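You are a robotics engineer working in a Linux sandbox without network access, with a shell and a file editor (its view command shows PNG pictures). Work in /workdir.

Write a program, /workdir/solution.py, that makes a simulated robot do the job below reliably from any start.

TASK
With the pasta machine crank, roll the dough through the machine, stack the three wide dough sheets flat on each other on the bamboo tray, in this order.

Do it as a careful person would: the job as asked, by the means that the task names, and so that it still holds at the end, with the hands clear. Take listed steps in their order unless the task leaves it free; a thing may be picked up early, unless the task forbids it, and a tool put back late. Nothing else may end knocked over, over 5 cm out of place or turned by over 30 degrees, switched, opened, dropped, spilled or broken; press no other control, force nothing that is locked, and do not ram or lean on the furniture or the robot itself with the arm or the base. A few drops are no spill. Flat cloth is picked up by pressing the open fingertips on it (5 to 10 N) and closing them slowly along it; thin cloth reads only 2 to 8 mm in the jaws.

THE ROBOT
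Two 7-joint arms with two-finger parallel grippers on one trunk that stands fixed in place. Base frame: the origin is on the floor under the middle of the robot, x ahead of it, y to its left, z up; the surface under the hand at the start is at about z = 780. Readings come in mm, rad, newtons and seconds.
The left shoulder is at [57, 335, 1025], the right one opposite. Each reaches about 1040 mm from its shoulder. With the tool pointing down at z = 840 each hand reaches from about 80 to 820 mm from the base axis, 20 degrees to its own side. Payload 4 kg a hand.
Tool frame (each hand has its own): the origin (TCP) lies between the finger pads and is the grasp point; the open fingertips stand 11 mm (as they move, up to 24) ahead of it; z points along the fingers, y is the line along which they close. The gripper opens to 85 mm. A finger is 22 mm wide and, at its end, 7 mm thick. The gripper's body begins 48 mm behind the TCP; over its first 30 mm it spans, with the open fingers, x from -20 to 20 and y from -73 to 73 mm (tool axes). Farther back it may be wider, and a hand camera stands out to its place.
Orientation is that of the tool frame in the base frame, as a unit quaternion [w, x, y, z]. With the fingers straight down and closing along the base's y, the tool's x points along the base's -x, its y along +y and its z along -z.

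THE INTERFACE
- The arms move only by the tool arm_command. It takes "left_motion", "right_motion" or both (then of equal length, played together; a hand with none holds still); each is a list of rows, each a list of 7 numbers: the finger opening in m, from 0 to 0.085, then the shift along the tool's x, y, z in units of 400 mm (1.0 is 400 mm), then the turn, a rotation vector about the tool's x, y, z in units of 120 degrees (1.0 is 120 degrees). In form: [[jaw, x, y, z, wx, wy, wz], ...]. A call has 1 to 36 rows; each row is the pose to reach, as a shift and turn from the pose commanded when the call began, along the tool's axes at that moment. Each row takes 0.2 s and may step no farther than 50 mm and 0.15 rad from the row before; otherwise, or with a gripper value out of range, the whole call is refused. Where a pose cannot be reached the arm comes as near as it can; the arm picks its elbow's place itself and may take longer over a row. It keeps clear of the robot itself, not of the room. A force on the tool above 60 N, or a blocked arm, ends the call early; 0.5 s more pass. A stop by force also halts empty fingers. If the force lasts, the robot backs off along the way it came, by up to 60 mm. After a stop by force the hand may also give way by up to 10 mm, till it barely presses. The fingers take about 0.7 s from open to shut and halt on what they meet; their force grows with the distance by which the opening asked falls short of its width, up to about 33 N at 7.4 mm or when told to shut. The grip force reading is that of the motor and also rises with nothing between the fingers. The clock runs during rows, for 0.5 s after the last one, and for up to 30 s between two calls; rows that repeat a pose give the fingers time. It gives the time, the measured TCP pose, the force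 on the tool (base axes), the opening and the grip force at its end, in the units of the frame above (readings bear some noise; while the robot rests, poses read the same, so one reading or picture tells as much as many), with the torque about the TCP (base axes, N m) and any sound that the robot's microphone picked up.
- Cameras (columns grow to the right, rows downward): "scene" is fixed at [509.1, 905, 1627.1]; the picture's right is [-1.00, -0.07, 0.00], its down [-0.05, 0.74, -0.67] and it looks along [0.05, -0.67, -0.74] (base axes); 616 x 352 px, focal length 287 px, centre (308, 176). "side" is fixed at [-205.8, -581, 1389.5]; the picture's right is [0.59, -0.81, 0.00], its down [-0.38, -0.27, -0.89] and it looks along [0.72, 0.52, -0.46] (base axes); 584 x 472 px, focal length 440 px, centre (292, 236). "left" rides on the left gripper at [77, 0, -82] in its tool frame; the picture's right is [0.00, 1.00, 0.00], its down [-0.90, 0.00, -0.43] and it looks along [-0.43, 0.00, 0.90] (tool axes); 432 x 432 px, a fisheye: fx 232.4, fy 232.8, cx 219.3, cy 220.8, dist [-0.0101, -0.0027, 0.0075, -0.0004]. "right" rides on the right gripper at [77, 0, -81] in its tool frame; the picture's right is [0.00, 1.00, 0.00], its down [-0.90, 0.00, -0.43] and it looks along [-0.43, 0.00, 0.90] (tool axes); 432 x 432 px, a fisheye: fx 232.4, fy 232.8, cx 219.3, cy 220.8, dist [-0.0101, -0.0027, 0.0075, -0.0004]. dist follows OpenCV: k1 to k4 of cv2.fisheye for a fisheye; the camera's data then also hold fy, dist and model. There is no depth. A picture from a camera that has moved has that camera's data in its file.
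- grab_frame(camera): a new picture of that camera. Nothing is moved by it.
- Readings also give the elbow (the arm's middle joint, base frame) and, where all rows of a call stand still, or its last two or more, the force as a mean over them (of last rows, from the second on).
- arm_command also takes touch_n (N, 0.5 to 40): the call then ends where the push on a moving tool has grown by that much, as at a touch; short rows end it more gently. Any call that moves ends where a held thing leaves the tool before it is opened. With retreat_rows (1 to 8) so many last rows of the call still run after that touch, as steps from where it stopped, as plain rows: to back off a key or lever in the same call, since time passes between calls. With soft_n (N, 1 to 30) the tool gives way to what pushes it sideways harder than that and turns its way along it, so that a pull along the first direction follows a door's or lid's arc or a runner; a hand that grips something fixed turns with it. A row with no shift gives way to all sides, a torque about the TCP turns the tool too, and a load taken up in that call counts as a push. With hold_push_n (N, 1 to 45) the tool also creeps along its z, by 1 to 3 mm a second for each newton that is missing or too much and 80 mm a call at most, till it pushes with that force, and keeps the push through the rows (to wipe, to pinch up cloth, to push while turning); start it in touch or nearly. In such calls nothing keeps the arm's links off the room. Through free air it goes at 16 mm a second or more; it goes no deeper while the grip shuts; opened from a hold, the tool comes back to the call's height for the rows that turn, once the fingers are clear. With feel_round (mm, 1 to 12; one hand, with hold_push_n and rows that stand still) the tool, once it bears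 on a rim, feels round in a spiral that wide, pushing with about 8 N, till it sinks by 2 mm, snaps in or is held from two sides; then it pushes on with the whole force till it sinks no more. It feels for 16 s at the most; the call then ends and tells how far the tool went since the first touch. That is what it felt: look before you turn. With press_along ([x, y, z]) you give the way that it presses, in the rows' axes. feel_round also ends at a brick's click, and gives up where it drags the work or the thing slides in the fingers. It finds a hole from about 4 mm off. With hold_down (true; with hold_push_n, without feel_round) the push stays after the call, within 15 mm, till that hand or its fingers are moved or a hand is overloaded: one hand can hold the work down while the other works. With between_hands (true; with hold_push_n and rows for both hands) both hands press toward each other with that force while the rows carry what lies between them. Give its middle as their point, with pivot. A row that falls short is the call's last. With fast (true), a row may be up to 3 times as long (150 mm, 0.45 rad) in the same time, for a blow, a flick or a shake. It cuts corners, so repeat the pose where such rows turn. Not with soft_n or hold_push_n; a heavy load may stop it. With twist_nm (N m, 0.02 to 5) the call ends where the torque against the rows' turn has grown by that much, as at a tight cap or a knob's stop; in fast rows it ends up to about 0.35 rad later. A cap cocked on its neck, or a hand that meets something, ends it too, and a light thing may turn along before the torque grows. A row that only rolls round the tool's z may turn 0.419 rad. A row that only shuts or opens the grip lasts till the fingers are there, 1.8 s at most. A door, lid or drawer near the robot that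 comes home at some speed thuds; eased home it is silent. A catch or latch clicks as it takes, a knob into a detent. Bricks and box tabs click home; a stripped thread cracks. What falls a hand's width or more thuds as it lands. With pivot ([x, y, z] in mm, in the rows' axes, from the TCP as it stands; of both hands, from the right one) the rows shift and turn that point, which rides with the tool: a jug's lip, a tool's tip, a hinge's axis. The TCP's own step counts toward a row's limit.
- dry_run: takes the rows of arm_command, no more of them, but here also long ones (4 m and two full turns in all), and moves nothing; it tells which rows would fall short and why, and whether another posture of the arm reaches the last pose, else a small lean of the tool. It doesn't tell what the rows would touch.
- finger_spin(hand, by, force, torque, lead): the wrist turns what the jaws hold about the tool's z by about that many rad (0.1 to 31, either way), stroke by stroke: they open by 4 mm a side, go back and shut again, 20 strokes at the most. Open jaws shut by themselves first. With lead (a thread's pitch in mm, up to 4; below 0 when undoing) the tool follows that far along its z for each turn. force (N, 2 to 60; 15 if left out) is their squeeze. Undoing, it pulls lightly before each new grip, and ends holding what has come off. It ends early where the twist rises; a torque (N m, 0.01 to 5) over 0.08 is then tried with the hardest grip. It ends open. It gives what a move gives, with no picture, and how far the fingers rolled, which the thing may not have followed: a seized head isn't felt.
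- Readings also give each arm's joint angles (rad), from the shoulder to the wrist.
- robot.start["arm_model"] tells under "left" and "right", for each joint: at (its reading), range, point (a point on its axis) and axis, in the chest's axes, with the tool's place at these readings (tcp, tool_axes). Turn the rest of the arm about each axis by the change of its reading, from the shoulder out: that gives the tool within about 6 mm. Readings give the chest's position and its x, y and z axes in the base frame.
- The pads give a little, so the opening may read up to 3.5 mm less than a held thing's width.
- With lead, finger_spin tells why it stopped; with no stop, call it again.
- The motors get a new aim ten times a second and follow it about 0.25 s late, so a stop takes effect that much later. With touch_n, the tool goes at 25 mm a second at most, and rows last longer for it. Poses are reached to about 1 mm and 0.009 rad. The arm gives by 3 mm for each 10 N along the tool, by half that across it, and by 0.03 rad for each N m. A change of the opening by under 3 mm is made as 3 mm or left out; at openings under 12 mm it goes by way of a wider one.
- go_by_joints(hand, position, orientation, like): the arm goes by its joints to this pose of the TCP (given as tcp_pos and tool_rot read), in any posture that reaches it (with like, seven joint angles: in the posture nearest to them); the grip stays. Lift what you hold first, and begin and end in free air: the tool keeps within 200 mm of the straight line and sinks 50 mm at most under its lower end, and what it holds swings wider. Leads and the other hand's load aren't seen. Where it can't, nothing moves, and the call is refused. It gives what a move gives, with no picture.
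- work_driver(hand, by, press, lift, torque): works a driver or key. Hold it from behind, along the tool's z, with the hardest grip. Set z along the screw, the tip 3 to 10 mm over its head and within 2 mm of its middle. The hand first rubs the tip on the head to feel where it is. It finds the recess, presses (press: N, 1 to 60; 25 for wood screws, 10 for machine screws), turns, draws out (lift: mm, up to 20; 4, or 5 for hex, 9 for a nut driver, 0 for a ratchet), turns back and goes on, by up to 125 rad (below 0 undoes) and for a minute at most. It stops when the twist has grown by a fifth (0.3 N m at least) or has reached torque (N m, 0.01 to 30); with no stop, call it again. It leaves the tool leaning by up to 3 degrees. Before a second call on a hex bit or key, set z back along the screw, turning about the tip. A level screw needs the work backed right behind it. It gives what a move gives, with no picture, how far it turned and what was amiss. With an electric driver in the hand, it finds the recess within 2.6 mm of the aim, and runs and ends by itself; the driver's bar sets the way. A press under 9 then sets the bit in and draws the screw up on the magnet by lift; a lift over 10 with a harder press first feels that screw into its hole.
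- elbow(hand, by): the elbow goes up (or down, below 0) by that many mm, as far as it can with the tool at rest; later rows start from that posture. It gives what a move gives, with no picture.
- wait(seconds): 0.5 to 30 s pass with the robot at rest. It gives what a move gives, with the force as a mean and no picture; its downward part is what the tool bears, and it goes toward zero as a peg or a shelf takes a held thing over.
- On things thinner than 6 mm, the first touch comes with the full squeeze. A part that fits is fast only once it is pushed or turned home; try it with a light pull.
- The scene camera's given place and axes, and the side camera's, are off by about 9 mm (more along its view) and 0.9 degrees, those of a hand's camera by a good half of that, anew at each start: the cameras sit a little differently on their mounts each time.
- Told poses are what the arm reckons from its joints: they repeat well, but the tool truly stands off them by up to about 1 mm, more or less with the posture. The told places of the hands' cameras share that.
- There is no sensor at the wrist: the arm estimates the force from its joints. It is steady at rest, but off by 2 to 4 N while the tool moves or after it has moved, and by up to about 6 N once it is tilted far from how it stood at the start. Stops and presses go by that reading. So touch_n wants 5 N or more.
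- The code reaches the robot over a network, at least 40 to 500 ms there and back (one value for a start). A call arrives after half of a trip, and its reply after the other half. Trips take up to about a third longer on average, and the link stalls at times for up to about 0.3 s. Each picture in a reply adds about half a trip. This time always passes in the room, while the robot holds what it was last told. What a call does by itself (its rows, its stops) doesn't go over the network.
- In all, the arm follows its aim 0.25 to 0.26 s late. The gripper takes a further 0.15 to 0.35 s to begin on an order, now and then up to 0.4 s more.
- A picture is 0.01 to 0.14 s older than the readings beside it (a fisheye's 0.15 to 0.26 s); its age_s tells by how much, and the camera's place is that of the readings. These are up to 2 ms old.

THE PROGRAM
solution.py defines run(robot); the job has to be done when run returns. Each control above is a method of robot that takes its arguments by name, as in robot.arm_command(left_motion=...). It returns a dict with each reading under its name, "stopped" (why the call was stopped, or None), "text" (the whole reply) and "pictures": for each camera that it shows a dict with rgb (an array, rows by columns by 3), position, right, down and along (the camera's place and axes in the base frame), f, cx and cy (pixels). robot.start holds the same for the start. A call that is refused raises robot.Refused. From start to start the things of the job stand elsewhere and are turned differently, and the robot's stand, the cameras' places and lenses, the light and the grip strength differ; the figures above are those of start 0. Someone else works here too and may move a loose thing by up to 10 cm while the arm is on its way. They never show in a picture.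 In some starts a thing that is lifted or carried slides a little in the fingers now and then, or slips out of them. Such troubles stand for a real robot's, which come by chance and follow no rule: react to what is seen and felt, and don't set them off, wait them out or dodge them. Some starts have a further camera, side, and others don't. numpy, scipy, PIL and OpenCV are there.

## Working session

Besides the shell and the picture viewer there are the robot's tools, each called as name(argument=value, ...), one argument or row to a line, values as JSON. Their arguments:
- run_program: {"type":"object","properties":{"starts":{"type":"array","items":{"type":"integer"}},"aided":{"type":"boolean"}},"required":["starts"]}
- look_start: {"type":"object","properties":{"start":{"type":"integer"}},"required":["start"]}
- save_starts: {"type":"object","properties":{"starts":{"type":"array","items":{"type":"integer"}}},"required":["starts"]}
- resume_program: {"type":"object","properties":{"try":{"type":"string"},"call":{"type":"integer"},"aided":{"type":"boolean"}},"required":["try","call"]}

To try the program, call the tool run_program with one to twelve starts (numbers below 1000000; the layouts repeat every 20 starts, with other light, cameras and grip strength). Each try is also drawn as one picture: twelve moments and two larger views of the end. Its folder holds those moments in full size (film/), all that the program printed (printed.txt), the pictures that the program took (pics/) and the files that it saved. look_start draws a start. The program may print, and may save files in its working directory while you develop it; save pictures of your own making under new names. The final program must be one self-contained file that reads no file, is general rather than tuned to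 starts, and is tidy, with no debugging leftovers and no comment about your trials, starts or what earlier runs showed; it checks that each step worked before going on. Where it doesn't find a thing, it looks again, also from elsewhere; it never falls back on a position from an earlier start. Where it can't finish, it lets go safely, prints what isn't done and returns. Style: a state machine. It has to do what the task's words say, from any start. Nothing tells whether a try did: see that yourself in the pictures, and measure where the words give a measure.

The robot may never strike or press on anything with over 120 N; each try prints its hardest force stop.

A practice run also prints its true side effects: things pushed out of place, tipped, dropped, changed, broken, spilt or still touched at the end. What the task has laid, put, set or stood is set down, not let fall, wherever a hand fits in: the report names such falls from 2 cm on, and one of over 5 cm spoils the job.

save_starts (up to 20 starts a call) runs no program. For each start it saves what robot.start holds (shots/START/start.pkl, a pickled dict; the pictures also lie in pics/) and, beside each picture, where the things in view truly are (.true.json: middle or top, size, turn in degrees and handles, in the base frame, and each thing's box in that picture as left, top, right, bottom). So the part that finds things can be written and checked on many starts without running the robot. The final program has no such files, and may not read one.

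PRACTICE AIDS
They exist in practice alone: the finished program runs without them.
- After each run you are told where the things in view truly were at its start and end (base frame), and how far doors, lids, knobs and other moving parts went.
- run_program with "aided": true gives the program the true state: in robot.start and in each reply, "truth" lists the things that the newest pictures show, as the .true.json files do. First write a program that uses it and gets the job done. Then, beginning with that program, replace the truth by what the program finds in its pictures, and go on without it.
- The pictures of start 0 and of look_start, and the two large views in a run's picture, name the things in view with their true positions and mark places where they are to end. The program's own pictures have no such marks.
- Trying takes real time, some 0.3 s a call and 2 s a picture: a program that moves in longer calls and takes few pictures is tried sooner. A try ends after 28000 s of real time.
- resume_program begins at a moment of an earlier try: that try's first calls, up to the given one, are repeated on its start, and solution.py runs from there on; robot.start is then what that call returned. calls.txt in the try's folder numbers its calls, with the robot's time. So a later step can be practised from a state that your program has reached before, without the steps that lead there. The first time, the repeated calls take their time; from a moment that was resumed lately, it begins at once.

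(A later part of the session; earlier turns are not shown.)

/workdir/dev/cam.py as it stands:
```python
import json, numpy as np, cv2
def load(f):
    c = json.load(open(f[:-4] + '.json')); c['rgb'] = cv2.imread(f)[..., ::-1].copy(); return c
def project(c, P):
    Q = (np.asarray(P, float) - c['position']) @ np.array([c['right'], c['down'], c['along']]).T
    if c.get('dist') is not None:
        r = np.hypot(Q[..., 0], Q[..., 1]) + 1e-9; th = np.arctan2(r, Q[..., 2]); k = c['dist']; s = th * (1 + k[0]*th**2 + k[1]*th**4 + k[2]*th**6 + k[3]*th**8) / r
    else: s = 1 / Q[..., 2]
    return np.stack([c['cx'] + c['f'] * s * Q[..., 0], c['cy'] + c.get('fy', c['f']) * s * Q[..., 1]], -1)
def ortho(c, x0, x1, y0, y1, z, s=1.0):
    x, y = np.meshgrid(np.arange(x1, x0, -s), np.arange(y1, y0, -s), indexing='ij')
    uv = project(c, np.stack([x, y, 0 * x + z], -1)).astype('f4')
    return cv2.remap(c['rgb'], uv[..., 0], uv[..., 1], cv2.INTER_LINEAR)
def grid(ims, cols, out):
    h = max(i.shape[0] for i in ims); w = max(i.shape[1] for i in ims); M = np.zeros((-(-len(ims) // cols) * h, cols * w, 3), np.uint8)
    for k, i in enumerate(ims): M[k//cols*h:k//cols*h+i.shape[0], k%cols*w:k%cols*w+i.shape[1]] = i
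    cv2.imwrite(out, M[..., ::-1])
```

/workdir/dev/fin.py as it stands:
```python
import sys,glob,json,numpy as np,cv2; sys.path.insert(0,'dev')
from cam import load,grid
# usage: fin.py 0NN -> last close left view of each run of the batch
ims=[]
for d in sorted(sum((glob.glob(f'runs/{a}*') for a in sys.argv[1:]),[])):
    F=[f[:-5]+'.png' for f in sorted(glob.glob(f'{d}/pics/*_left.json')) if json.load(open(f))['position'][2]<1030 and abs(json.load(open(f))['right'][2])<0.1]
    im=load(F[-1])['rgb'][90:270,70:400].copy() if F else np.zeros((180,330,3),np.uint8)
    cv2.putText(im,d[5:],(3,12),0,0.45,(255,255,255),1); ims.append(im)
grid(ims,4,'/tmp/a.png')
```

run_program(
  starts=[100,101,102,103,104,105,106,107,108,109,110,111],
)

```text
start 100: the program ran to its end; ended at 372 s after 158 calls; force stops 0; side effects: none; picture: runs/037_start100/film.png
truly, at the start (base frame, mm): pasta machine crank middle [503.0, -495.0, 871.0], turned to -0.0 degrees (shut 0.0, open 360.0); flattened dough piece middle [532.0, -547.0, 901.0]; dough sheet middle [804.0, -276.0, 782.0]; dough sheet middle [740.0, -286.0, 782.0]; dough sheet middle [676.0, -285.0, 782.0]; bamboo tray middle [718.0, 457.0, 796.0], turned -88.0 degrees; dough lump middle [616.0, 74.0, 827.0]; floury dough bowl middle [608.0, 58.0, 827.0], turned -90.0 degrees; purple spatula middle [522.0, -296.0, 784.0], turned -151.0 degrees; dough ball middle [797.0, 105.0, 797.0]; plain roller middle [566.0, -548.0, 880.0], turned to -0.0 degrees (shut 0.0, open 360.0); dough ball middle [811.0, 57.0, 797.0]; dough ball middle [853.0, 111.0, 796.0]; rested dough strip middle [850.0, 322.0, 791.0], its own corners [[767.0, 336.0, 791.0], [767.0, 307.0, 791.0], [933.0, 308.0, 790.0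], [932.0, 337.0, 791.0]], 100% lying open
truly, at the end (base frame, mm): pasta machine crank middle [503.0, -495.0, 872.0], turned to 721.1 degrees (shut 0.0, open 360.0); flattened dough piece middle [541.0, -462.0, 789.0]; dough sheet middle [602.0, 407.0, 798.0]; dough sheet middle [599.0, 395.0, 795.0]; dough sheet middle [601.0, 399.0, 792.0]; bamboo tray middle [718.0, 457.0, 796.0], turned -88.0 degrees; thickness dial middle [668.0, -536.0, 880.0], turned to 45.0 degrees (shut 0.0, open 270.0); pepper packet middle [813.0, -526.0, 820.0]; purple spatula middle [522.0, -296.0, 784.0], turned -151.0 degrees; baking powder lid middle [750.0, -585.0, 884.0], turned 100.0 degrees; margarine lid middle [865.0, -563.0, 866.0], turned -65.0 degrees; dough ball middle [864.0, -93.0, 795.0]; baking powder tub middle [750.0, -585.0, 835.0], turned 100.0 degrees; plain roller middle [566.0, -548.0, 880.0], turned to 721.1 degrees (shut 0.0, open 360.0); margarine tub middle [865.0, -563.0, 826.0], turned -65.0 degrees; blue plastic basin middle [814.0, -586.0, 829.0], turned -90.0 degrees
truly, parts that move: pasta machine crank turns from 0 (shut) to 360 (open) degrees: -0 at the start, -0 to 721.1 on the way, 721.1 at the end; plain roller turns from 0 (shut) to 360 (open) degrees: -0 at the start, -0 to 721.1 on the way, 721.1 at the end; right wide noodle roller turns from 0 (shut) to 360 (open) degrees: 0 at the start, 0 to 0 on the way, 0 at the end; right fine noodle roller turns from 0 (shut) to 360 (open) degrees: 0 at the start, 0 to 0 on the way, 0 at the end; thickness dial turns from 0 (shut) to 270 (open) degrees: 45 at the start, 44.9 to 45 on the way, 45 at the end; left fine noodle roller turns from 0 (shut) to 360 (open) degrees: 0 at the start, 0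 to 0 on the way, 0 at the end; left wide noodle roller turns from 0 (shut) to 360 (open) degrees: 0 at the start, 0 to 0 on the way, 0 at the end

start 101: the program ran to its end; ended at 392 s after 184 calls; force stops 0; side effects: none; picture: runs/037_start101/film.png
truly, at the start (base frame, mm): pasta machine crank middle [503.0, -495.0, 871.0], turned to -0.0 degrees (shut 0.0, open 360.0); flattened dough piece middle [532.0, -547.0, 901.0]; dough sheet middle [804.0, -276.0, 782.0]; dough sheet middle [740.0, -286.0, 782.0]; dough sheet middle [676.0, -285.0, 782.0]; bamboo tray middle [636.0, 440.0, 796.0], turned -83.0 degrees; dough lump middle [616.0, 74.0, 827.0]; floury dough bowl middle [608.0, 58.0, 827.0], turned -90.0 degrees; purple spatula middle [522.0, -296.0, 784.0], turned -151.0 degrees; dough ball middle [797.0, 105.0, 797.0]; dough ball middle [811.0, 57.0, 797.0]
truly, at the end (base frame, mm): pasta machine crank middle [503.0, -495.0, 872.0], turned to 721.5 degrees (shut 0.0, open 360.0); flattened dough piece middle [541.0, -461.0, 789.0]; dough sheet middle [545.0, 393.0, 799.0]; dough sheet middle [549.0, 389.0, 795.0]; dough sheet middle [558.0, 400.0, 792.0]; bamboo tray middle [636.0, 440.0, 796.0], turned -83.0 degrees; thickness dial middle [668.0, -536.0, 880.0], turned to 45.0 degrees (shut 0.0, open 270.0); pepper packet middle [813.0, -526.0, 820.0]; baking powder lid middle [750.0, -585.0, 884.0], turned 100.0 degrees; purple spatula middle [522.0, -296.0, 784.0], turned -151.0 degrees; margarine lid middle [865.0, -563.0, 866.0], turned -65.0 degrees; baking powder tub middle [750.0, -585.0, 835.0], turned 100.0 degrees; dough ball middle [864.0, -93.0, 795.0]; plain roller middle [566.0, -548.0,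 880.0], turned to 721.5 degrees (shut 0.0, open 360.0); margarine tub middle [865.0, -563.0, 826.0], turned -65.0 degrees; blue plastic basin middle [814.0, -586.0, 829.0], turned -90.0 degrees
truly, parts that move: pasta machine crank turns from 0 (shut) to 360 (open) degrees: -0 at the start, -0 to 721.5 on the way, 721.5 at the end; plain roller turns from 0 (shut) to 360 (open) degrees: -0 at the start, -0 to 721.5 on the way, 721.5 at the end; left wide noodle roller turns from 0 (shut) to 360 (open) degrees: 0 at the start, 0 to 0 on the way, 0 at the end; right wide noodle roller turns from 0 (shut) to 360 (open) degrees: 0 at the start, 0 to 0 on the way, 0 at the end; left fine noodle roller turns from 0 (shut) to 360 (open) degrees: 0 at the start, 0 to 0 on the way, 0 at the end; right fine noodle roller turns from 0 (shut) to 360 (open) degrees: 0 at the start, 0 to 0 on the way, 0 at the end; thickness dial turns from 0 (shut) to 270 (open) degrees: 45 at the start, 44.9 to 45 on the way, 45 at the end

start 102: the program ran to its end; ended at 354 s after 158 calls; force stops 0; side effects: none; picture: runs/037_start102/film.png
truly, at the start (base frame, mm): pasta machine crank middle [503.0, -495.0, 871.0], turned to -0.0 degrees (shut 0.0, open 360.0); flattened dough piece middle [532.0, -547.0, 901.0]; dough sheet middle [804.0, -276.0, 782.0]; dough sheet middle [740.0, -286.0, 782.0]; dough sheet middle [676.0, -285.0, 782.0]; bamboo tray middle [645.0, 463.0, 796.0], turned -94.0 degrees; dough lump middle [616.0, 74.0, 827.0]; floury dough bowl middle [608.0, 58.0, 827.0], turned -90.0 degrees; purple spatula middle [522.0, -296.0, 784.0], turned -151.0 degrees; plain roller middle [566.0, -548.0, 880.0], turned to -0.0 degrees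 (shut 0.0, open 360.0)
truly, at the end (base frame, mm): pasta machine crank middle [503.0, -495.0, 871.0], turned to 720.5 degrees (shut 0.0, open 360.0); flattened dough piece middle [541.0, -463.0, 789.0]; dough sheet middle [537.0, 440.0, 799.0]; dough sheet middle [539.0, 429.0, 795.0]; dough sheet middle [541.0, 438.0, 792.0]; bamboo tray middle [645.0, 463.0, 796.0], turned -94.0 degrees; thickness dial middle [668.0, -536.0, 880.0], turned to 45.0 degrees (shut 0.0, open 270.0); pepper packet middle [813.0, -526.0, 820.0]; dried celery packet middle [771.0, -532.0, 807.0]; purple spatula middle [522.0, -296.0, 784.0], turned -151.0 degrees; baking powder lid middle [750.0, -585.0, 884.0], turned 100.0 degrees; margarine lid middle [865.0, -563.0, 866.0], turned -65.0 degrees; dough ball middle [864.0, -93.0, 795.0]; baking powder tub middle [750.0, -585.0, 835.0], turned 100.0 degrees; plain roller middle [566.0, -548.0, 880.0], turned to 720.5 degrees (shut 0.0, open 360.0); margarine tub middle [865.0, -563.0, 826.0], turned -65.0 degrees
truly, parts that move: pasta machine crank turns from 0 (shut) to 360 (open) degrees: -0 at the start, -0 to 720.5 on the way, 720.5 at the end; plain roller turns from 0 (shut) to 360 (open) degrees: -0 at the start, -0 to 720.5 on the way, 720.5 at the end; left wide noodle roller turns from 0 (shut) to 360 (open) degrees: 0 at the start, 0 to 0 on the way, 0 at the end; right wide noodle roller turns from 0 (shut) to 360 (open) degrees: 0 at the start, 0 to 0 on the way, 0 at the end; left fine noodle roller turns from 0 (shut) to 360 (open) degrees: 0 at the start, 0 to 0 on the way, 0 at the end; right fine noodle roller turns from 0 (shut) to 360 (open) degrees: 0 at the start, 0 to 0 on the way, 0 at the end; thickness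 dial turns from 0 (shut) to 270 (open) degrees: 45 at the start, 44.9 to 45 on the way, 45 at the end

start 103: the program ran to its end; ended at 372 s after 174 calls; force stops 0; side effects: none; picture: runs/037_start103/film.png
truly, at the start (base frame, mm): pasta machine crank middle [503.0, -445.0, 871.0], turned to -0.0 degrees (shut 0.0, open 360.0); flattened dough piece middle [532.0, -497.0, 901.0]; dough sheet middle [804.0, -226.0, 782.0]; dough sheet middle [740.0, -236.0, 782.0]; dough sheet middle [676.0, -235.0, 782.0]; bamboo tray middle [727.0, 509.0, 796.0], turned -92.0 degrees; purple spatula middle [522.0, -246.0, 784.0], turned -151.0 degrees; dough lump middle [616.0, 124.0, 827.0]; floury dough bowl middle [608.0, 108.0, 827.0], turned -90.0 degrees; plain roller middle [566.0, -498.0, 880.0], turned to -0.0 degrees (shut 0.0, open 360.0); thickness dial middle [668.0, -486.0, 880.0], turned to 45.0 degrees (shut 0.0, open 270.0); left wide noodle roller middle [563.0, -550.0, 887.0], turned to 0.0 degrees (shut 0.0, open 360.0); right wide noodle roller middle [562.0, -567.0, 887.0], turned to 0.0 degrees (shut 0.0, open 360.0); dough ball middle [797.0, 155.0, 797.0]; left fine noodle roller middle [561.0, -585.0, 887.0], turned to 0.0 degrees (shut 0.0, open 360.0); dough ball middle [811.0, 107.0, 797.0]
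truly, at the end (base frame, mm): pasta machine crank middle [503.0, -445.0, 871.0], turned to 720.0 degrees (shut 0.0, open 360.0); flattened dough piece middle [541.0, -411.0, 789.0]; dough sheet middle [600.0, 465.0, 799.0]; dough sheet middle [597.0, 451.0, 796.0]; dough sheet middle [593.0, 453.0, 792.0]; bamboo tray middle [727.0, 509.0, 796.0], turned -92.0 degrees; thickness dial middle [668.0, -486.0, 880.0], turned to 45.0 degrees (shut 0.0, open 270.0); pepper packet middle [813.0, -476.0, 820.0]; purple spatula middle [522.0, -246.0, 784.0], turned -151.0 degrees; baking powder lid middle [750.0, -535.0, 884.0], turned 100.0 degrees; margarine lid middle [865.0, -513.0, 866.0], turned -65.0 degrees; dough ball middle [864.0, -43.0, 795.0]; baking powder tub middle [750.0, -535.0, 835.0], turned 100.0 degrees; plain roller middle [566.0, -498.0, 880.0], turned to 720.0 degrees (shut 0.0, open 360.0); margarine tub middle [865.0, -513.0, 826.0], turned -65.0 degrees; blue plastic basin middle [814.0, -536.0, 829.0], turned -90.0 degrees
truly, parts that move: pasta machine crank turns from 0 (shut) to 360 (open) degrees: -0 at the start, -0 to 720 on the way, 720 at the end; plain roller turns from 0 (shut) to 360 (open) degrees: -0 at the start, -0 to 720 on the way, 720 at the end; thickness dial turns from 0 (shut) to 270 (open) degrees: 45 at the start, 44.9 to 45 on the way, 45 at the end; left wide noodle roller turns from 0 (shut) to 360 (open) degrees: 0 at the start, 0 to 0 on the way, 0 at the end; right wide noodle roller turns from 0 (shut) to 360 (open) degrees: 0 at the start, 0 to 0 on the way, 0 at the end; left fine noodle roller turns from 0 (shut) to 360 (open) degrees: 0 at the start, 0 to 0 on the way, 0 at the end; right fine noodle roller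 turns from 0 (shut) to 360 (open) degrees: 0 at the start, 0 to 0 on the way, 0 at the end

start 104: the program ran to its end; ended at 360 s after 158 calls; force stops 0; side effects: none; picture: runs/037_start104/film.png
truly, at the start (base frame, mm): pasta machine crank middle [503.0, -495.0, 871.0], turned to -0.0 degrees (shut 0.0, open 360.0); flattened dough piece middle [532.0, -547.0, 901.0]; dough sheet middle [804.0, -276.0, 782.0]; dough sheet middle [740.0, -286.0, 782.0]; dough sheet middle [676.0, -285.0, 782.0]; bamboo tray middle [722.0, 445.0, 796.0], turned -85.0 degrees; purple spatula middle [522.0, -296.0, 784.0], turned -151.0 degrees; dough lump middle [616.0, 74.0, 827.0]; floury dough bowl middle [608.0, 58.0, 827.0], turned -90.0 degrees; plain roller middle [566.0, -548.0, 880.0], turned to -0.0 degrees (shut 0.0, open 360.0); left wide noodle roller middle [563.0, -600.0, 887.0], turned to 0.0 degrees (shut 0.0, open 360.0); thickness dial middle [668.0, -536.0, 880.0], turned to 45.0 degrees (shut 0.0, open 270.0); right wide noodle roller middle [562.0, -617.0, 887.0], turned to 0.0 degrees (shut 0.0, open 360.0); left fine noodle roller middle [561.0, -635.0, 887.0], turned to 0.0 degrees (shut 0.0, open 360.0); right fine noodle roller middle [560.0, -652.0, 887.0], turned to 0.0 degrees (shut 0.0, open 360.0); baking powder lid middle [750.0, -585.0, 884.0], turned 100.0 degrees
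truly, at the end (base frame, mm): pasta machine crank middle [503.0, -495.0, 872.0], turned to 721.7 degrees (shut 0.0, open 360.0); flattened dough piece middle [541.0, -461.0, 789.0]; dough sheet middle [627.0, 396.0, 799.0]; dough sheet middle [625.0, 387.0, 795.0]; dough sheet middle [624.0, 389.0, 792.0]; bamboo tray middle [721.0, 445.0, 796.0], turned -85.0 degrees; thickness dial middle [668.0, -536.0, 880.0], turned to 45.0 degrees (shut 0.0, open 270.0); pepper packet middle [813.0, -526.0, 820.0]; purple spatula middle [522.0, -296.0, 784.0], turned -151.0 degrees; baking powder lid middle [750.0, -585.0, 884.0], turned 100.0 degrees; margarine lid middle [865.0, -563.0, 866.0], turned -65.0 degrees; dough ball middle [864.0, -93.0, 795.0]; baking powder tub middle [750.0, -585.0, 835.0], turned 100.0 degrees; plain roller middle [566.0, -548.0, 880.0], turned to 721.7 degrees (shut 0.0, open 360.0); margarine tub middle [865.0, -563.0, 826.0], turned -65.0 degrees; blue plastic basin middle [814.0, -586.0, 829.0], turned -90.0 degrees
truly, parts that move: pasta machine crank turns from 0 (shut) to 360 (open) degrees: -0 at the start, -0 to 721.8 on the way, 721.7 at the end; plain roller turns from 0 (shut) to 360 (open) degrees: -0 at the start, -0 to 721.8 on the way, 721.7 at the end; left wide noodle roller turns from 0 (shut) to 360 (open) degrees: 0 at the start, 0 to 0 on the way, 0 at the end; thickness dial turns from 0 (shut) to 270 (open) degrees: 45 at the start, 44.9 to 45 on the way, 45 at the end; right wide noodle roller turns from 0 (shut) to 360 (open) degrees: 0 at the start, 0 to 0 on the way, 0 at the end; left fine noodle roller turns from 0 (shut) to 360 (open) degrees: 0 at the start, 0 to 0 on the way, 0 at the end; right fine noodle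 roller turns from 0 (shut) to 360 (open) degrees: 0 at the start, 0 to 0 on the way, 0 at the end

start 105: the program ran to its end; ended at 363 s after 158 calls; force stops 0; side effects: none; picture: runs/037_start105/film.png
truly, at the start (base frame, mm): pasta machine crank middle [503.0, -595.0, 871.0], turned to -0.0 degrees (shut 0.0, open 360.0); flattened dough piece middle [532.0, -647.0, 901.0]; dough sheet middle [804.0, -376.0, 782.0]; dough sheet middle [740.0, -386.0, 782.0]; dough sheet middle [676.0, -385.0, 782.0]; bamboo tray middle [678.0, 338.0, 796.0], turned -87.0 degrees; purple spatula middle [522.0, -396.0, 784.0], turned -151.0 degrees; dough lump middle [616.0, -26.0, 827.0]; floury dough bowl middle [608.0, -42.0, 827.0], turned -90.0 degrees; plain roller middle [566.0, -648.0, 880.0], turned to -0.0 degrees (shut 0.0, open 360.0); thickness dial middle [668.0, -636.0, 880.0], turned to 45.0 degrees (shut 0.0, open 270.0)
truly, at the end (base frame, mm): pasta machine crank middle [503.0, -595.0, 872.0], turned to 720.7 degrees (shut 0.0, open 360.0); flattened dough piece middle [541.0, -561.0, 789.0]; dough sheet middle [601.0, 295.0, 798.0]; dough sheet middle [594.0, 287.0, 795.0]; dough sheet middle [589.0, 286.0, 792.0]; bamboo tray middle [678.0, 338.0, 796.0], turned -87.0 degrees; thickness dial middle [668.0, -636.0, 880.0], turned to 45.0 degrees (shut 0.0, open 270.0); pepper packet middle [813.0, -626.0, 820.0]; purple spatula middle [522.0, -396.0, 784.0], turned -151.0 degrees; baking powder lid middle [750.0, -685.0, 884.0], turned 100.0 degrees; margarine lid middle [865.0, -663.0, 866.0], turned -65.0 degrees; dough ball middle [864.0, -193.0, 795.0]; baking powder tub middle [750.0, -685.0, 835.0],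 turned 100.0 degrees; plain roller middle [566.0, -648.0, 880.0], turned to 720.7 degrees (shut 0.0, open 360.0); margarine tub middle [865.0, -663.0, 826.0], turned -65.0 degrees; blue plastic basin middle [814.0, -686.0, 829.0], turned -90.0 degrees
truly, parts that move: pasta machine crank turns from 0 (shut) to 360 (open) degrees: -0 at the start, -0 to 720.7 on the way, 720.7 at the end; plain roller turns from 0 (shut) to 360 (open) degrees: -0 at the start, -0 to 720.7 on the way, 720.7 at the end; thickness dial turns from 0 (shut) to 270 (open) degrees: 45 at the start, 44.9 to 45 on the way, 45 at the end; left wide noodle roller turns from 0 (shut) to 360 (open) degrees: 0 at the start, 0 to 0 on the way, 0 at the end; right wide noodle roller turns from 0 (shut) to 360 (open) degrees: 0 at the start, 0 to 0 on the way, 0 at the end; left fine noodle roller turns from 0 (shut) to 360 (open) degrees: 0 at the start, 0 to 0 on the way, 0 at the end; right fine noodle roller turns from 0 (shut) to 360 (open) degrees: 0 at the start, 0 to 0 on the way, 0 at the end

start 106: the program ran to its end; ended at 362 s after 160 calls; force stops 0; side effects: none; picture: runs/037_start106/film.png
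truly, at the start (base frame, mm): pasta machine crank middle [503.0, -495.0, 871.0], turned to -0.0 degrees (shut 0.0, open 360.0); flattened dough piece middle [532.0, -547.0, 901.0]; dough sheet middle [804.0, -276.0, 782.0]; dough sheet middle [740.0, -286.0, 782.0]; dough sheet middle [676.0, -285.0, 782.0]; bamboo tray middle [599.0, 461.0, 796.0], turned -89.0 degrees; purple spatula middle [522.0, -296.0, 784.0], turned -151.0 degrees; dough lump middle [616.0, 74.0, 827.0]; floury dough bowl middle [608.0, 58.0, 827.0], turned -90.0 degrees; plain roller middle [566.0, -548.0, 880.0], turned to -0.0 degrees (shut 0.0, open 360.0); thickness dial middle [668.0, -536.0, 880.0], turned to 45.0 degrees (shut 0.0, open 270.0); left wide noodle roller middle [563.0, -600.0, 887.0], turned to 0.0 degrees (shut 0.0, open 360.0); right wide noodle roller middle [562.0, -617.0, 887.0], turned to 0.0 degrees (shut 0.0, open 360.0); dough ball middle [797.0, 105.0, 797.0]
truly, at the end (base frame, mm): pasta machine crank middle [503.0, -495.0, 871.0], turned to 720.0 degrees (shut 0.0, open 360.0); flattened dough piece middle [541.0, -462.0, 789.0]; dough sheet middle [506.0, 447.0, 798.0]; dough sheet middle [504.0, 438.0, 795.0]; dough sheet middle [510.0, 440.0, 792.0]; bamboo tray middle [599.0, 461.0, 796.0], turned -89.0 degrees; thickness dial middle [668.0, -536.0, 880.0], turned to 45.0 degrees (shut 0.0, open 270.0); pepper packet middle [813.0, -526.0, 820.0]; purple spatula middle [522.0, -296.0, 784.0], turned -151.0 degrees; baking powder lid middle [750.0, -585.0, 884.0], turned 100.0 degrees; margarine lid middle [865.0, -563.0, 866.0], turned -65.0 degrees; baking powder tub middle [750.0, -585.0, 835.0], turned 100.0 degrees; dough ball middle [864.0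, -93.0, 795.0]; plain roller middle [566.0, -548.0, 880.0], turned to 720.0 degrees (shut 0.0, open 360.0); margarine tub middle [865.0, -563.0, 826.0], turned -65.0 degrees; blue plastic basin middle [814.0, -586.0, 829.0], turned -90.0 degrees
truly, parts that move: pasta machine crank turns from 0 (shut) to 360 (open) degrees: -0 at the start, -0 to 720 on the way, 720 at the end; plain roller turns from 0 (shut) to 360 (open) degrees: -0 at the start, -0 to 720 on the way, 720 at the end; thickness dial turns from 0 (shut) to 270 (open) degrees: 45 at the start, 44.9 to 45 on the way, 45 at the end; left wide noodle roller turns from 0 (shut) to 360 (open) degrees: 0 at the start, 0 to 0 on the way, 0 at the end; right wide noodle roller turns from 0 (shut) to 360 (open) degrees: 0 at the start, 0 to 0 on the way, 0 at the end; left fine noodle roller turns from 0 (shut) to 360 (open) degrees: 0 at the start, 0 to 0 on the way, 0 at the end; right fine noodle roller turns from 0 (shut) to 360 (open) degrees: 0 at the start, 0 to 0 on the way, 0 at the end

start 107: the program ran to its end; ended at 381 s after 158 calls; force stops 0; side effects: none; picture: runs/037_start107/film.png
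truly, at the start (base frame, mm): pasta machine crank middle [503.0, -445.0, 871.0], turned to -0.0 degrees (shut 0.0, open 360.0); flattened dough piece middle [532.0, -497.0, 901.0]; dough sheet middle [804.0, -226.0, 782.0]; dough sheet middle [740.0, -236.0, 782.0]; dough sheet middle [676.0, -235.0, 782.0]; bamboo tray middle [678.0, 508.0, 796.0], turned -87.0 degrees; dough lump middle [616.0, 124.0, 827.0]; floury dough bowl middle [608.0, 108.0, 827.0], turned -90.0 degrees; purple spatula middle [522.0, -246.0, 784.0], turned -151.0 degrees; plain roller middle [566.0, -498.0, 880.0], turned to -0.0 degrees (shut 0.0, open 360.0); thickness dial middle [668.0, -486.0, 880.0], turned to 45.0 degrees (shut 0.0, open 270.0); dough ball middle [797.0, 155.0, 797.0]; left wide noodle roller middle [563.0, -550.0, 887.0], turned to 0.0 degrees (shut 0.0, open 360.0); dough ball middle [811.0, 107.0, 797.0]; right wide noodle roller middle [562.0, -567.0, 887.0], turned to 0.0 degrees (shut 0.0, open 360.0); dough ball middle [853.0, 161.0, 796.0]
truly, at the end (base frame, mm): pasta machine crank middle [503.0, -445.0, 871.0], turned to 719.9 degrees (shut 0.0, open 360.0); flattened dough piece middle [541.0, -412.0, 789.0]; dough sheet middle [556.0, 442.0, 799.0]; dough sheet middle [552.0, 429.0, 796.0]; dough sheet middle [556.0, 436.0, 792.0]; bamboo tray middle [678.0, 508.0, 796.0], turned -87.0 degrees; thickness dial middle [668.0, -486.0, 880.0], turned to 45.0 degrees (shut 0.0, open 270.0); pepper packet middle [813.0, -476.0, 820.0]; purple spatula middle [522.0, -246.0, 784.0], turned -151.0 degrees; baking powder lid middle [750.0, -535.0, 884.0], turned 100.0 degrees; margarine lid middle [865.0, -513.0, 866.0], turned -65.0 degrees; dough ball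 middle [864.0, -43.0, 795.0]; baking powder tub middle [750.0, -535.0, 835.0], turned 100.0 degrees; plain roller middle [566.0, -498.0, 880.0], turned to 719.9 degrees (shut 0.0, open 360.0); margarine tub middle [865.0, -513.0, 826.0], turned -65.0 degrees; blue plastic basin middle [814.0, -536.0, 829.0], turned -90.0 degrees
truly, parts that move: pasta machine crank turns from 0 (shut) to 360 (open) degrees: -0 at the start, -0 to 720 on the way, 719.9 at the end; plain roller turns from 0 (shut) to 360 (open) degrees: -0 at the start, -0 to 720 on the way, 719.9 at the end; thickness dial turns from 0 (shut) to 270 (open) degrees: 45 at the start, 44.9 to 45 on the way, 45 at the end; left wide noodle roller turns from 0 (shut) to 360 (open) degrees: 0 at the start, 0 to 0 on the way, 0 at the end; right wide noodle roller turns from 0 (shut) to 360 (open) degrees: 0 at the start, 0 to 0 on the way, 0 at the end; left fine noodle roller turns from 0 (shut) to 360 (open) degrees: 0 at the start, 0 to 0 on the way, 0 at the end; right fine noodle roller turns from 0 (shut) to 360 (open) degrees: 0 at the start, 0 to 0 on the way, 0 at the end

start 108: the program ran to its end; ended at 345 s after 158 calls; force stops 0; side effects: none; picture: runs/037_start108/film.png
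truly, at the start (base frame, mm): pasta machine crank middle [503.0, -445.0, 871.0], turned to -0.0 degrees (shut 0.0, open 360.0); flattened dough piece middle [532.0, -497.0, 901.0]; dough sheet middle [804.0, -226.0, 782.0]; dough sheet middle [740.0, -236.0, 782.0]; dough sheet middle [676.0, -235.0, 782.0]; bamboo tray middle [708.0, 492.0, 796.0], turned -85.0 degrees; dough lump middle [616.0, 124.0, 827.0]; floury dough bowl middle [608.0, 108.0, 827.0], turned -90.0 degrees; purple spatula middle [522.0, -246.0, 784.0], turned -151.0 degrees; plain roller middle [566.0, -498.0, 880.0], turned to -0.0 degrees (shut 0.0, open 360.0); thickness dial middle [668.0, -486.0, 880.0], turned to 45.0 degrees (shut 0.0, open 270.0); left wide noodle roller middle [563.0, -550.0, 887.0], turned to 0.0 degrees (shut 0.0, open 360.0); right wide noodle roller middle [562.0, -567.0, 887.0], turned to 0.0 degrees (shut 0.0, open 360.0); dough ball middle [797.0, 155.0, 797.0]; left fine noodle roller middle [561.0, -585.0, 887.0], turned to 0.0 degrees (shut 0.0, open 360.0); dough ball middle [811.0, 107.0, 797.0]
truly, at the end (base frame, mm): pasta machine crank middle [503.0, -445.0, 871.0], turned to 720.2 degrees (shut 0.0, open 360.0); flattened dough piece middle [541.0, -411.0, 789.0]; dough sheet middle [599.0, 430.0, 799.0]; dough sheet middle [594.0, 417.0, 796.0]; dough sheet middle [595.0, 417.0, 792.0]; bamboo tray middle [708.0, 492.0, 796.0], turned -85.0 degrees; thickness dial middle [668.0, -486.0, 880.0], turned to 45.0 degrees (shut 0.0, open 270.0); pepper packet middle [813.0, -476.0, 820.0]; dried celery packet middle [771.0, -482.0, 807.0]; purple spatula middle [522.0, -246.0, 784.0], turned -151.0 degrees; baking powder lid middle [750.0, -535.0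, 884.0], turned 100.0 degrees; margarine lid middle [865.0, -513.0, 866.0], turned -65.0 degrees; baking powder tub middle [750.0, -535.0, 835.0], turned 100.0 degrees; dough ball middle [864.0, -43.0, 795.0]; plain roller middle [566.0, -498.0, 880.0], turned to 720.2 degrees (shut 0.0, open 360.0); margarine tub middle [865.0, -513.0, 826.0], turned -65.0 degrees
truly, parts that move: pasta machine crank turns from 0 (shut) to 360 (open) degrees: -0 at the start, -0 to 720.2 on the way, 720.2 at the end; plain roller turns from 0 (shut) to 360 (open) degrees: -0 at the start, -0 to 720.2 on the way, 720.2 at the end; thickness dial turns from 0 (shut) to 270 (open) degrees: 45 at the start, 44.9 to 45 on the way, 45 at the end; left wide noodle roller turns from 0 (shut) to 360 (open) degrees: 0 at the start, 0 to 0 on the way, 0 at the end; right wide noodle roller turns from 0 (shut) to 360 (open) degrees: 0 at the start, 0 to 0 on the way, 0 at the end; left fine noodle roller turns from 0 (shut) to 360 (open) degrees: 0 at the start, 0 to 0 on the way, 0 at the end; right fine noodle roller turns from 0 (shut) to 360 (open) degrees: 0 at the start, 0 to 0 on the way, 0 at the end

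start 109: the program ran to its end; ended at 346 s after 160 calls; force stops 0; side effects: none; picture: runs/037_start109/film.png
truly, at the start (base frame, mm): pasta machine crank middle [503.0, -395.0, 871.0], turned to -0.0 degrees (shut 0.0, open 360.0); flattened dough piece middle [532.0, -447.0, 901.0]; dough sheet middle [804.0, -176.0, 782.0]; dough sheet middle [740.0, -186.0, 782.0]; dough sheet middle [676.0, -185.0, 782.0]; bamboo tray middle [672.0, 536.0, 796.0], turned -86.0 degrees; purple spatula middle [522.0, -196.0, 784.0], turned -151.0 degrees; plain roller middle [566.0, -448.0, 880.0], turned to -0.0 degrees (shut 0.0, open 360.0); thickness dial middle [668.0, -436.0, 880.0], turned to 45.0 degrees (shut 0.0, open 270.0); floury dough bowl middle [608.0, 158.0, 827.0], turned -90.0 degrees; dough lump middle [616.0, 174.0, 827.0]; left wide noodle roller middle [563.0, -500.0, 887.0], turned to 0.0 degrees (shut 0.0, open 360.0); right wide noodle roller middle [562.0, -517.0, 887.0], turned to 0.0 degrees (shut 0.0, open 360.0); left fine noodle roller middle [561.0, -535.0, 887.0], turned to 0.0 degrees (shut 0.0, open 360.0); right fine noodle roller middle [560.0, -552.0, 887.0], turned to 0.0 degrees (shut 0.0, open 360.0); baking powder lid middle [750.0, -485.0, 884.0], turned 100.0 degrees
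truly, at the end (base frame, mm): pasta machine crank middle [503.0, -395.0, 871.0], turned to 720.0 degrees (shut 0.0, open 360.0); flattened dough piece middle [541.0, -361.0, 789.0]; dough sheet middle [556.0, 479.0, 799.0]; dough sheet middle [558.0, 470.0, 795.0]; dough sheet middle [547.0, 466.0, 792.0]; bamboo tray middle [672.0, 536.0, 796.0], turned -86.0 degrees; thickness dial middle [668.0, -436.0, 880.0], turned to 45.0 degrees (shut 0.0, open 270.0); pepper packet middle [813.0, -426.0, 820.0]; purple spatula middle [522.0, -196.0, 784.0], turned -151.0 degrees; baking powder lid middle [750.0, -485.0, 884.0], turned 100.0 degrees; margarine lid middle [865.0, -463.0, 866.0], turned -65.0 degrees; dough ball middle [864.0, 7.0, 795.0]; baking powder tub middle [750.0, -485.0, 835.0], turned 100.0 degrees; plain roller middle [566.0, -448.0, 880.0], turned to 720.0 degrees (shut 0.0, open 360.0); margarine tub middle [865.0, -463.0, 826.0], turned -65.0 degrees; blue plastic basin middle [814.0, -486.0, 829.0], turned -90.0 degrees
truly, parts that move: pasta machine crank turns from 0 (shut) to 360 (open) degrees: -0 at the start, -0 to 720 on the way, 720 at the end; plain roller turns from 0 (shut) to 360 (open) degrees: -0 at the start, -0 to 720 on the way, 720 at the end; thickness dial turns from 0 (shut) to 270 (open) degrees: 45 at the start, 44.9 to 45 on the way, 45 at the end; left wide noodle roller turns from 0 (shut) to 360 (open) degrees: 0 at the start, 0 to 0 on the way, 0 at the end; right wide noodle roller turns from 0 (shut) to 360 (open) degrees: 0 at the start, 0 to 0 on the way, 0 at the end; left fine noodle roller turns from 0 (shut) to 360 (open) degrees: 0 at the start, 0 to 0 on the way, 0 at the end; right fine noodle roller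 turns from 0 (shut) to 360 (open) degrees: 0 at the start, 0 to 0 on the way, 0 at the end

start 110: the program ran to its end; ended at 360 s after 168 calls; force stops 0; side effects: none; picture: runs/037_start110/film.png
truly, at the start (base frame, mm): pasta machine crank middle [503.0, -445.0, 871.0], turned to -0.0 degrees (shut 0.0, open 360.0); flattened dough piece middle [532.0, -497.0, 901.0]; dough sheet middle [804.0, -226.0, 782.0]; dough sheet middle [740.0, -236.0, 782.0]; dough sheet middle [676.0, -235.0, 782.0]; bamboo tray middle [733.0, 463.0, 796.0], turned -90.0 degrees; dough lump middle [616.0, 124.0, 827.0]; floury dough bowl middle [608.0, 108.0, 827.0], turned -90.0 degrees; purple spatula middle [522.0, -246.0, 784.0], turned -151.0 degrees; plain roller middle [566.0, -498.0, 880.0], turned to -0.0 degrees (shut 0.0, open 360.0); left wide noodle roller middle [563.0, -550.0, 887.0], turned to 0.0 degrees (shut 0.0, open 360.0); thickness dial middle [668.0, -486.0, 880.0], turned to 45.0 degrees (shut 0.0, open 270.0); right wide noodle roller middle [562.0, -567.0, 887.0], turned to 0.0 degrees (shut 0.0, open 360.0); left fine noodle roller middle [561.0, -585.0, 887.0], turned to 0.0 degrees (shut 0.0, open 360.0); right fine noodle roller middle [560.0, -602.0, 887.0], turned to 0.0 degrees (shut 0.0, open 360.0); dough ball middle [797.0, 155.0, 797.0]
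truly, at the end (base frame, mm): pasta machine crank middle [503.0, -445.0, 871.0], turned to 719.7 degrees (shut 0.0, open 360.0); flattened dough piece middle [541.0, -412.0, 789.0]; dough sheet middle [622.0, 410.0, 798.0]; dough sheet middle [616.0, 397.0, 795.0]; dough sheet middle [613.0, 396.0, 792.0]; bamboo tray middle [733.0, 463.0, 796.0], turned -90.0 degrees; thickness dial middle [668.0, -486.0, 880.0], turned to 45.0 degrees (shut 0.0, open 270.0); pepper packet middle [813.0, -476.0, 820.0]; purple spatula middle [522.0, -246.0, 784.0], turned -151.0 degrees; baking powder lid middle [750.0, -535.0, 884.0], turned 100.0 degrees; dough ball middle [864.0, -43.0, 795.0]; margarine lid middle [865.0, -513.0, 866.0], turned -65.0 degrees; baking powder tub middle [750.0, -535.0, 835.0], turned 100.0 degrees; plain roller middle [566.0, -498.0, 880.0], turned to 719.7 degrees (shut 0.0, open 360.0); margarine tub middle [865.0, -513.0, 826.0], turned -65.0 degrees; dough ball middle [910.0, -35.0, 795.0]
truly, parts that move: pasta machine crank turns from 0 (shut) to 360 (open) degrees: -0 at the start, -0 to 719.7 on the way, 719.7 at the end; plain roller turns from 0 (shut) to 360 (open) degrees: -0 at the start, -0 to 719.7 on the way, 719.7 at the end; left wide noodle roller turns from 0 (shut) to 360 (open) degrees: 0 at the start, 0 to 0 on the way, 0 at the end; thickness dial turns from 0 (shut) to 270 (open) degrees: 45 at the start, 44.9 to 45 on the way, 45 at the end; right wide noodle roller turns from 0 (shut) to 360 (open) degrees: 0 at the start, 0 to 0 on the way, 0 at the end; left fine noodle roller turns from 0 (shut) to 360 (open) degrees: 0 at the start, 0 to 0 on the way, 0 at the end; right fine noodle roller turns from 0 (shut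) to 360 (open) degrees: 0 at the start, 0 to 0 on the way, 0 at the end

start 111: the program ran to its end; ended at 345 s after 158 calls; force stops 0; side effects: none; picture: runs/037_start111/film.png
truly, at the start (base frame, mm): pasta machine crank middle [503.0, -495.0, 871.0], turned to -0.0 degrees (shut 0.0, open 360.0); flattened dough piece middle [532.0, -547.0, 901.0]; dough sheet middle [804.0, -276.0, 782.0]; dough sheet middle [740.0, -286.0, 782.0]; dough sheet middle [676.0, -285.0, 782.0]; bamboo tray middle [712.0, 429.0, 796.0], turned -86.0 degrees; purple spatula middle [522.0, -296.0, 784.0], turned -151.0 degrees; dough lump middle [616.0, 74.0, 827.0]; floury dough bowl middle [608.0, 58.0, 827.0], turned -90.0 degrees; plain roller middle [566.0, -548.0, 880.0], turned to -0.0 degrees (shut 0.0, open 360.0); thickness dial middle [668.0, -536.0, 880.0], turned to 45.0 degrees (shut 0.0, open 270.0); left wide noodle roller middle [563.0, -600.0, 887.0], turned to 0.0 degrees (shut 0.0, open 360.0); right wide noodle roller middle [562.0, -617.0, 887.0], turned to 0.0 degrees (shut 0.0, open 360.0); left fine noodle roller middle [561.0, -635.0, 887.0], turned to 0.0 degrees (shut 0.0, open 360.0); right fine noodle roller middle [560.0, -652.0, 887.0], turned to 0.0 degrees (shut 0.0, open 360.0)
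truly, at the end (base frame, mm): pasta machine crank middle [503.0, -495.0, 871.0], turned to 719.8 degrees (shut 0.0, open 360.0); flattened dough piece middle [541.0, -461.0, 789.0]; dough sheet middle [621.0, 390.0, 798.0]; dough sheet middle [615.0, 377.0, 795.0]; dough sheet middle [615.0, 381.0, 792.0]; bamboo tray middle [712.0, 429.0, 796.0], turned -86.0 degrees; thickness dial middle [668.0, -536.0, 880.0], turned to 45.0 degrees (shut 0.0, open 270.0); pepper packet middle [813.0, -526.0, 820.0]; purple spatula middle [522.0, -296.0, 784.0], turned -151.0 degrees; baking powder lid middle [750.0, -585.0, 884.0], turned 100.0 degrees; margarine lid middle [865.0, -563.0, 866.0], turned -65.0 degrees; dough ball middle [864.0, -93.0, 795.0]; baking powder tub middle [750.0, -585.0, 835.0], turned 100.0 degrees; plain roller middle [566.0, -548.0, 880.0], turned to 719.8 degrees (shut 0.0, open 360.0); margarine tub middle [865.0, -563.0, 826.0], turned -65.0 degrees; blue plastic basin middle [814.0, -586.0, 829.0], turned -90.0 degrees
truly, parts that move: pasta machine crank turns from 0 (shut) to 360 (open) degrees: -0 at the start, -0 to 719.8 on the way, 719.8 at the end; plain roller turns from 0 (shut) to 360 (open) degrees: -0 at the start, -0 to 719.8 on the way, 719.8 at the end; thickness dial turns from 0 (shut) to 270 (open) degrees: 45 at the start, 44.9 to 45 on the way, 45 at the end; left wide noodle roller turns from 0 (shut) to 360 (open) degrees: 0 at the start, 0 to 0 on the way, 0 at the end; right wide noodle roller turns from 0 (shut) to 360 (open) degrees: 0 at the start, 0 to 0 on the way, 0 at the end; left fine noodle roller turns from 0 (shut) to 360 (open) degrees: 0 at the start, 0 to 0 on the way, 0 at the end; right fine noodle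 roller turns from 0 (shut) to 360 (open) degrees: 0 at the start, 0 to 0 on the way, 0 at the end
```

```bash
cd /workdir; cat > dev/s.sh <<'E'
#!/bin/bash
# compact logs of a batch
for d in $(ls -d runs/$1_start* | sort -t t -k3 -n); do r=$(basename $d); echo -n "${r#*start}: "; grep -v "hub \[" $d/printed.txt | tr '\n' ' ' | tr -s ' ' | sed -E 's/piece0 piece1 //; s/ (same|lifted0)//g; s/pinch [0-9.\/]+/|/g; s/ lift [0-9.\/]+ carry/ c/g; s/ lay [0-9.\/]+//g; s/ t[0-9.]+ wall[0-9]+ \|/ |/g; s/stack\[ ?/[/g; s/The dough is rolled.*/OK/' | cut -c1-${2:-600}; echo; done | grep -v '^$'
E
bash dev/s.sh 037; python3 dev/fin.py 037
```

```text
100: tilt 23 | [5.8]4.8/3.6 c 4.1/1.1 #95 [209 58] | [5.8]4.1/4.1 c 3.1/2.0 #122 [212 59] | [5.8]3.7/3.6 c 3.1/2.1 #149 [212 67] t369.3 wall1363 OK
101: tilt 16 | [5.8]5.1/0.1 [5.0]4.8/1.7 c 4.5/0.5 #97 [219 56] | [5.8]6.1/1.2 [5.0]4.8/0.4 [4.3]4.5/0.4 [3.7]2.6/7.5 c 3.2/1.1 #130 [220 58] | [5.8]1.6/21.5 c 3.2/2.1 #157 lifted739 lifted489 [224 68] t389.5 wall1775 OK
102: tilt 20 | [5.8]4.5/2.9 c 4.0/1.0 #95 [212 58] | [5.8]4.0/3.7 c 3.2/2.0 #122 [212 62] | [5.8]3.5/2.7 c 3.2/1.2 #149 [211 71] t352.0 wall1216 OK
103: tilt 31 | [5.8]6.4/2.4 [5.0]4.5/0.1 [4.3]5.1/0.0 [3.7]3.2/0.3 [3.7]3.2/2.4 c 3.2/1.8 #103 [184 61] | [5.8]6.1/1.8 [5.0]4.5/2.4 c 4.0/1.0 #132 [187 66] | [5.8]6.1/0.1 [5.0]5.6/1.3 [4.3]3.5/0.0 [3.7]3.5/2.0 c 3.5/1.3 #165 lifted49 [185 72] t369.8 wall1327 OK
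104: tilt 23 | [5.8]5.2/2.5 c 4.4/0.4 #95 [210 59] | [5.8]4.8/2.5 c 4.4/1.0 #122 [208 62] | [5.8]4.0/2.9 c 3.6/1.4 #149 [208 67] t356.9 wall1245 OK
105: tilt 6 | [5.8]4.0/3.7 c 3.3/1.4 #95 [195 60] | [5.8]4.4/2.2 c 3.5/1.2 #122 [200 63] | [5.8]3.3/2.9 c 2.9/1.5 #149 [200 64] t360.7 wall1269 OK
106: tilt 18 | [5.8]4.8/0.1 [5.0]1.7/16.1 c 2.5/1.6 #97 [207 57] | [5.8]4.5/2.8 c 3.9/1.9 #124 [211 60] | [5.8]3.6/3.9 c 2.8/2.8 #151 [212 70] t359.5 wall1229 OK
107: tilt 23 | [5.8]3.5/4.6 c 2.9/2.7 #95 [196 59] | [5.8]3.5/4.0 c 2.9/2.7 #122 [198 58] | [5.8]4.0/3.4 c 3.5/1.6 #149 [197 63] t378.5 wall1382 OK
108: tilt 25 | [5.8]4.1/2.8 c 3.6/1.8 #95 [198 61] | [5.8]4.1/3.3 c 3.1/1.9 #122 [202 59] | [5.8]1.9/16.3 c 1.9/5.9 #149 [201 68] t342.9 wall1297 OK
109: tilt 29 | [5.8]6.0/2.1 [5.0]3.9/4.0 c 3.1/2.7 #97 [186 63] | [5.8]4.4/2.1 c 3.9/0.8 #124 [199 69] | [5.8]4.4/2.4 c 3.6/0.8 #151 [198 67] t344.3 wall1366 OK
110: tilt 25 | [5.8]4.7/0.6 [5.0]3.9/2.1 c 3.9/0.4 #97 [190 59] | [5.8]5.7/1.3 [5.0]3.9/0.7 [4.3]4.4/0.3 [3.7]3.6/2.6 c 3.1/1.2 #130 [196 60] | [5.8]4.7/0.2 [5.0]3.9/1.4 c 3.9/1.4 #159 lifted36 [199 65] t357.5 wall1299 OK
111: tilt 22 | [5.8]4.8/2.4 c 4.4/0.9 #95 [215 61] | [5.8]5.2/2.6 c 4.4/0.8 #122 [219 65] | [5.8]4.4/2.8 c 4.1/1.1 #149 lifted17 [221 68] t343.3 wall1177 OK
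```

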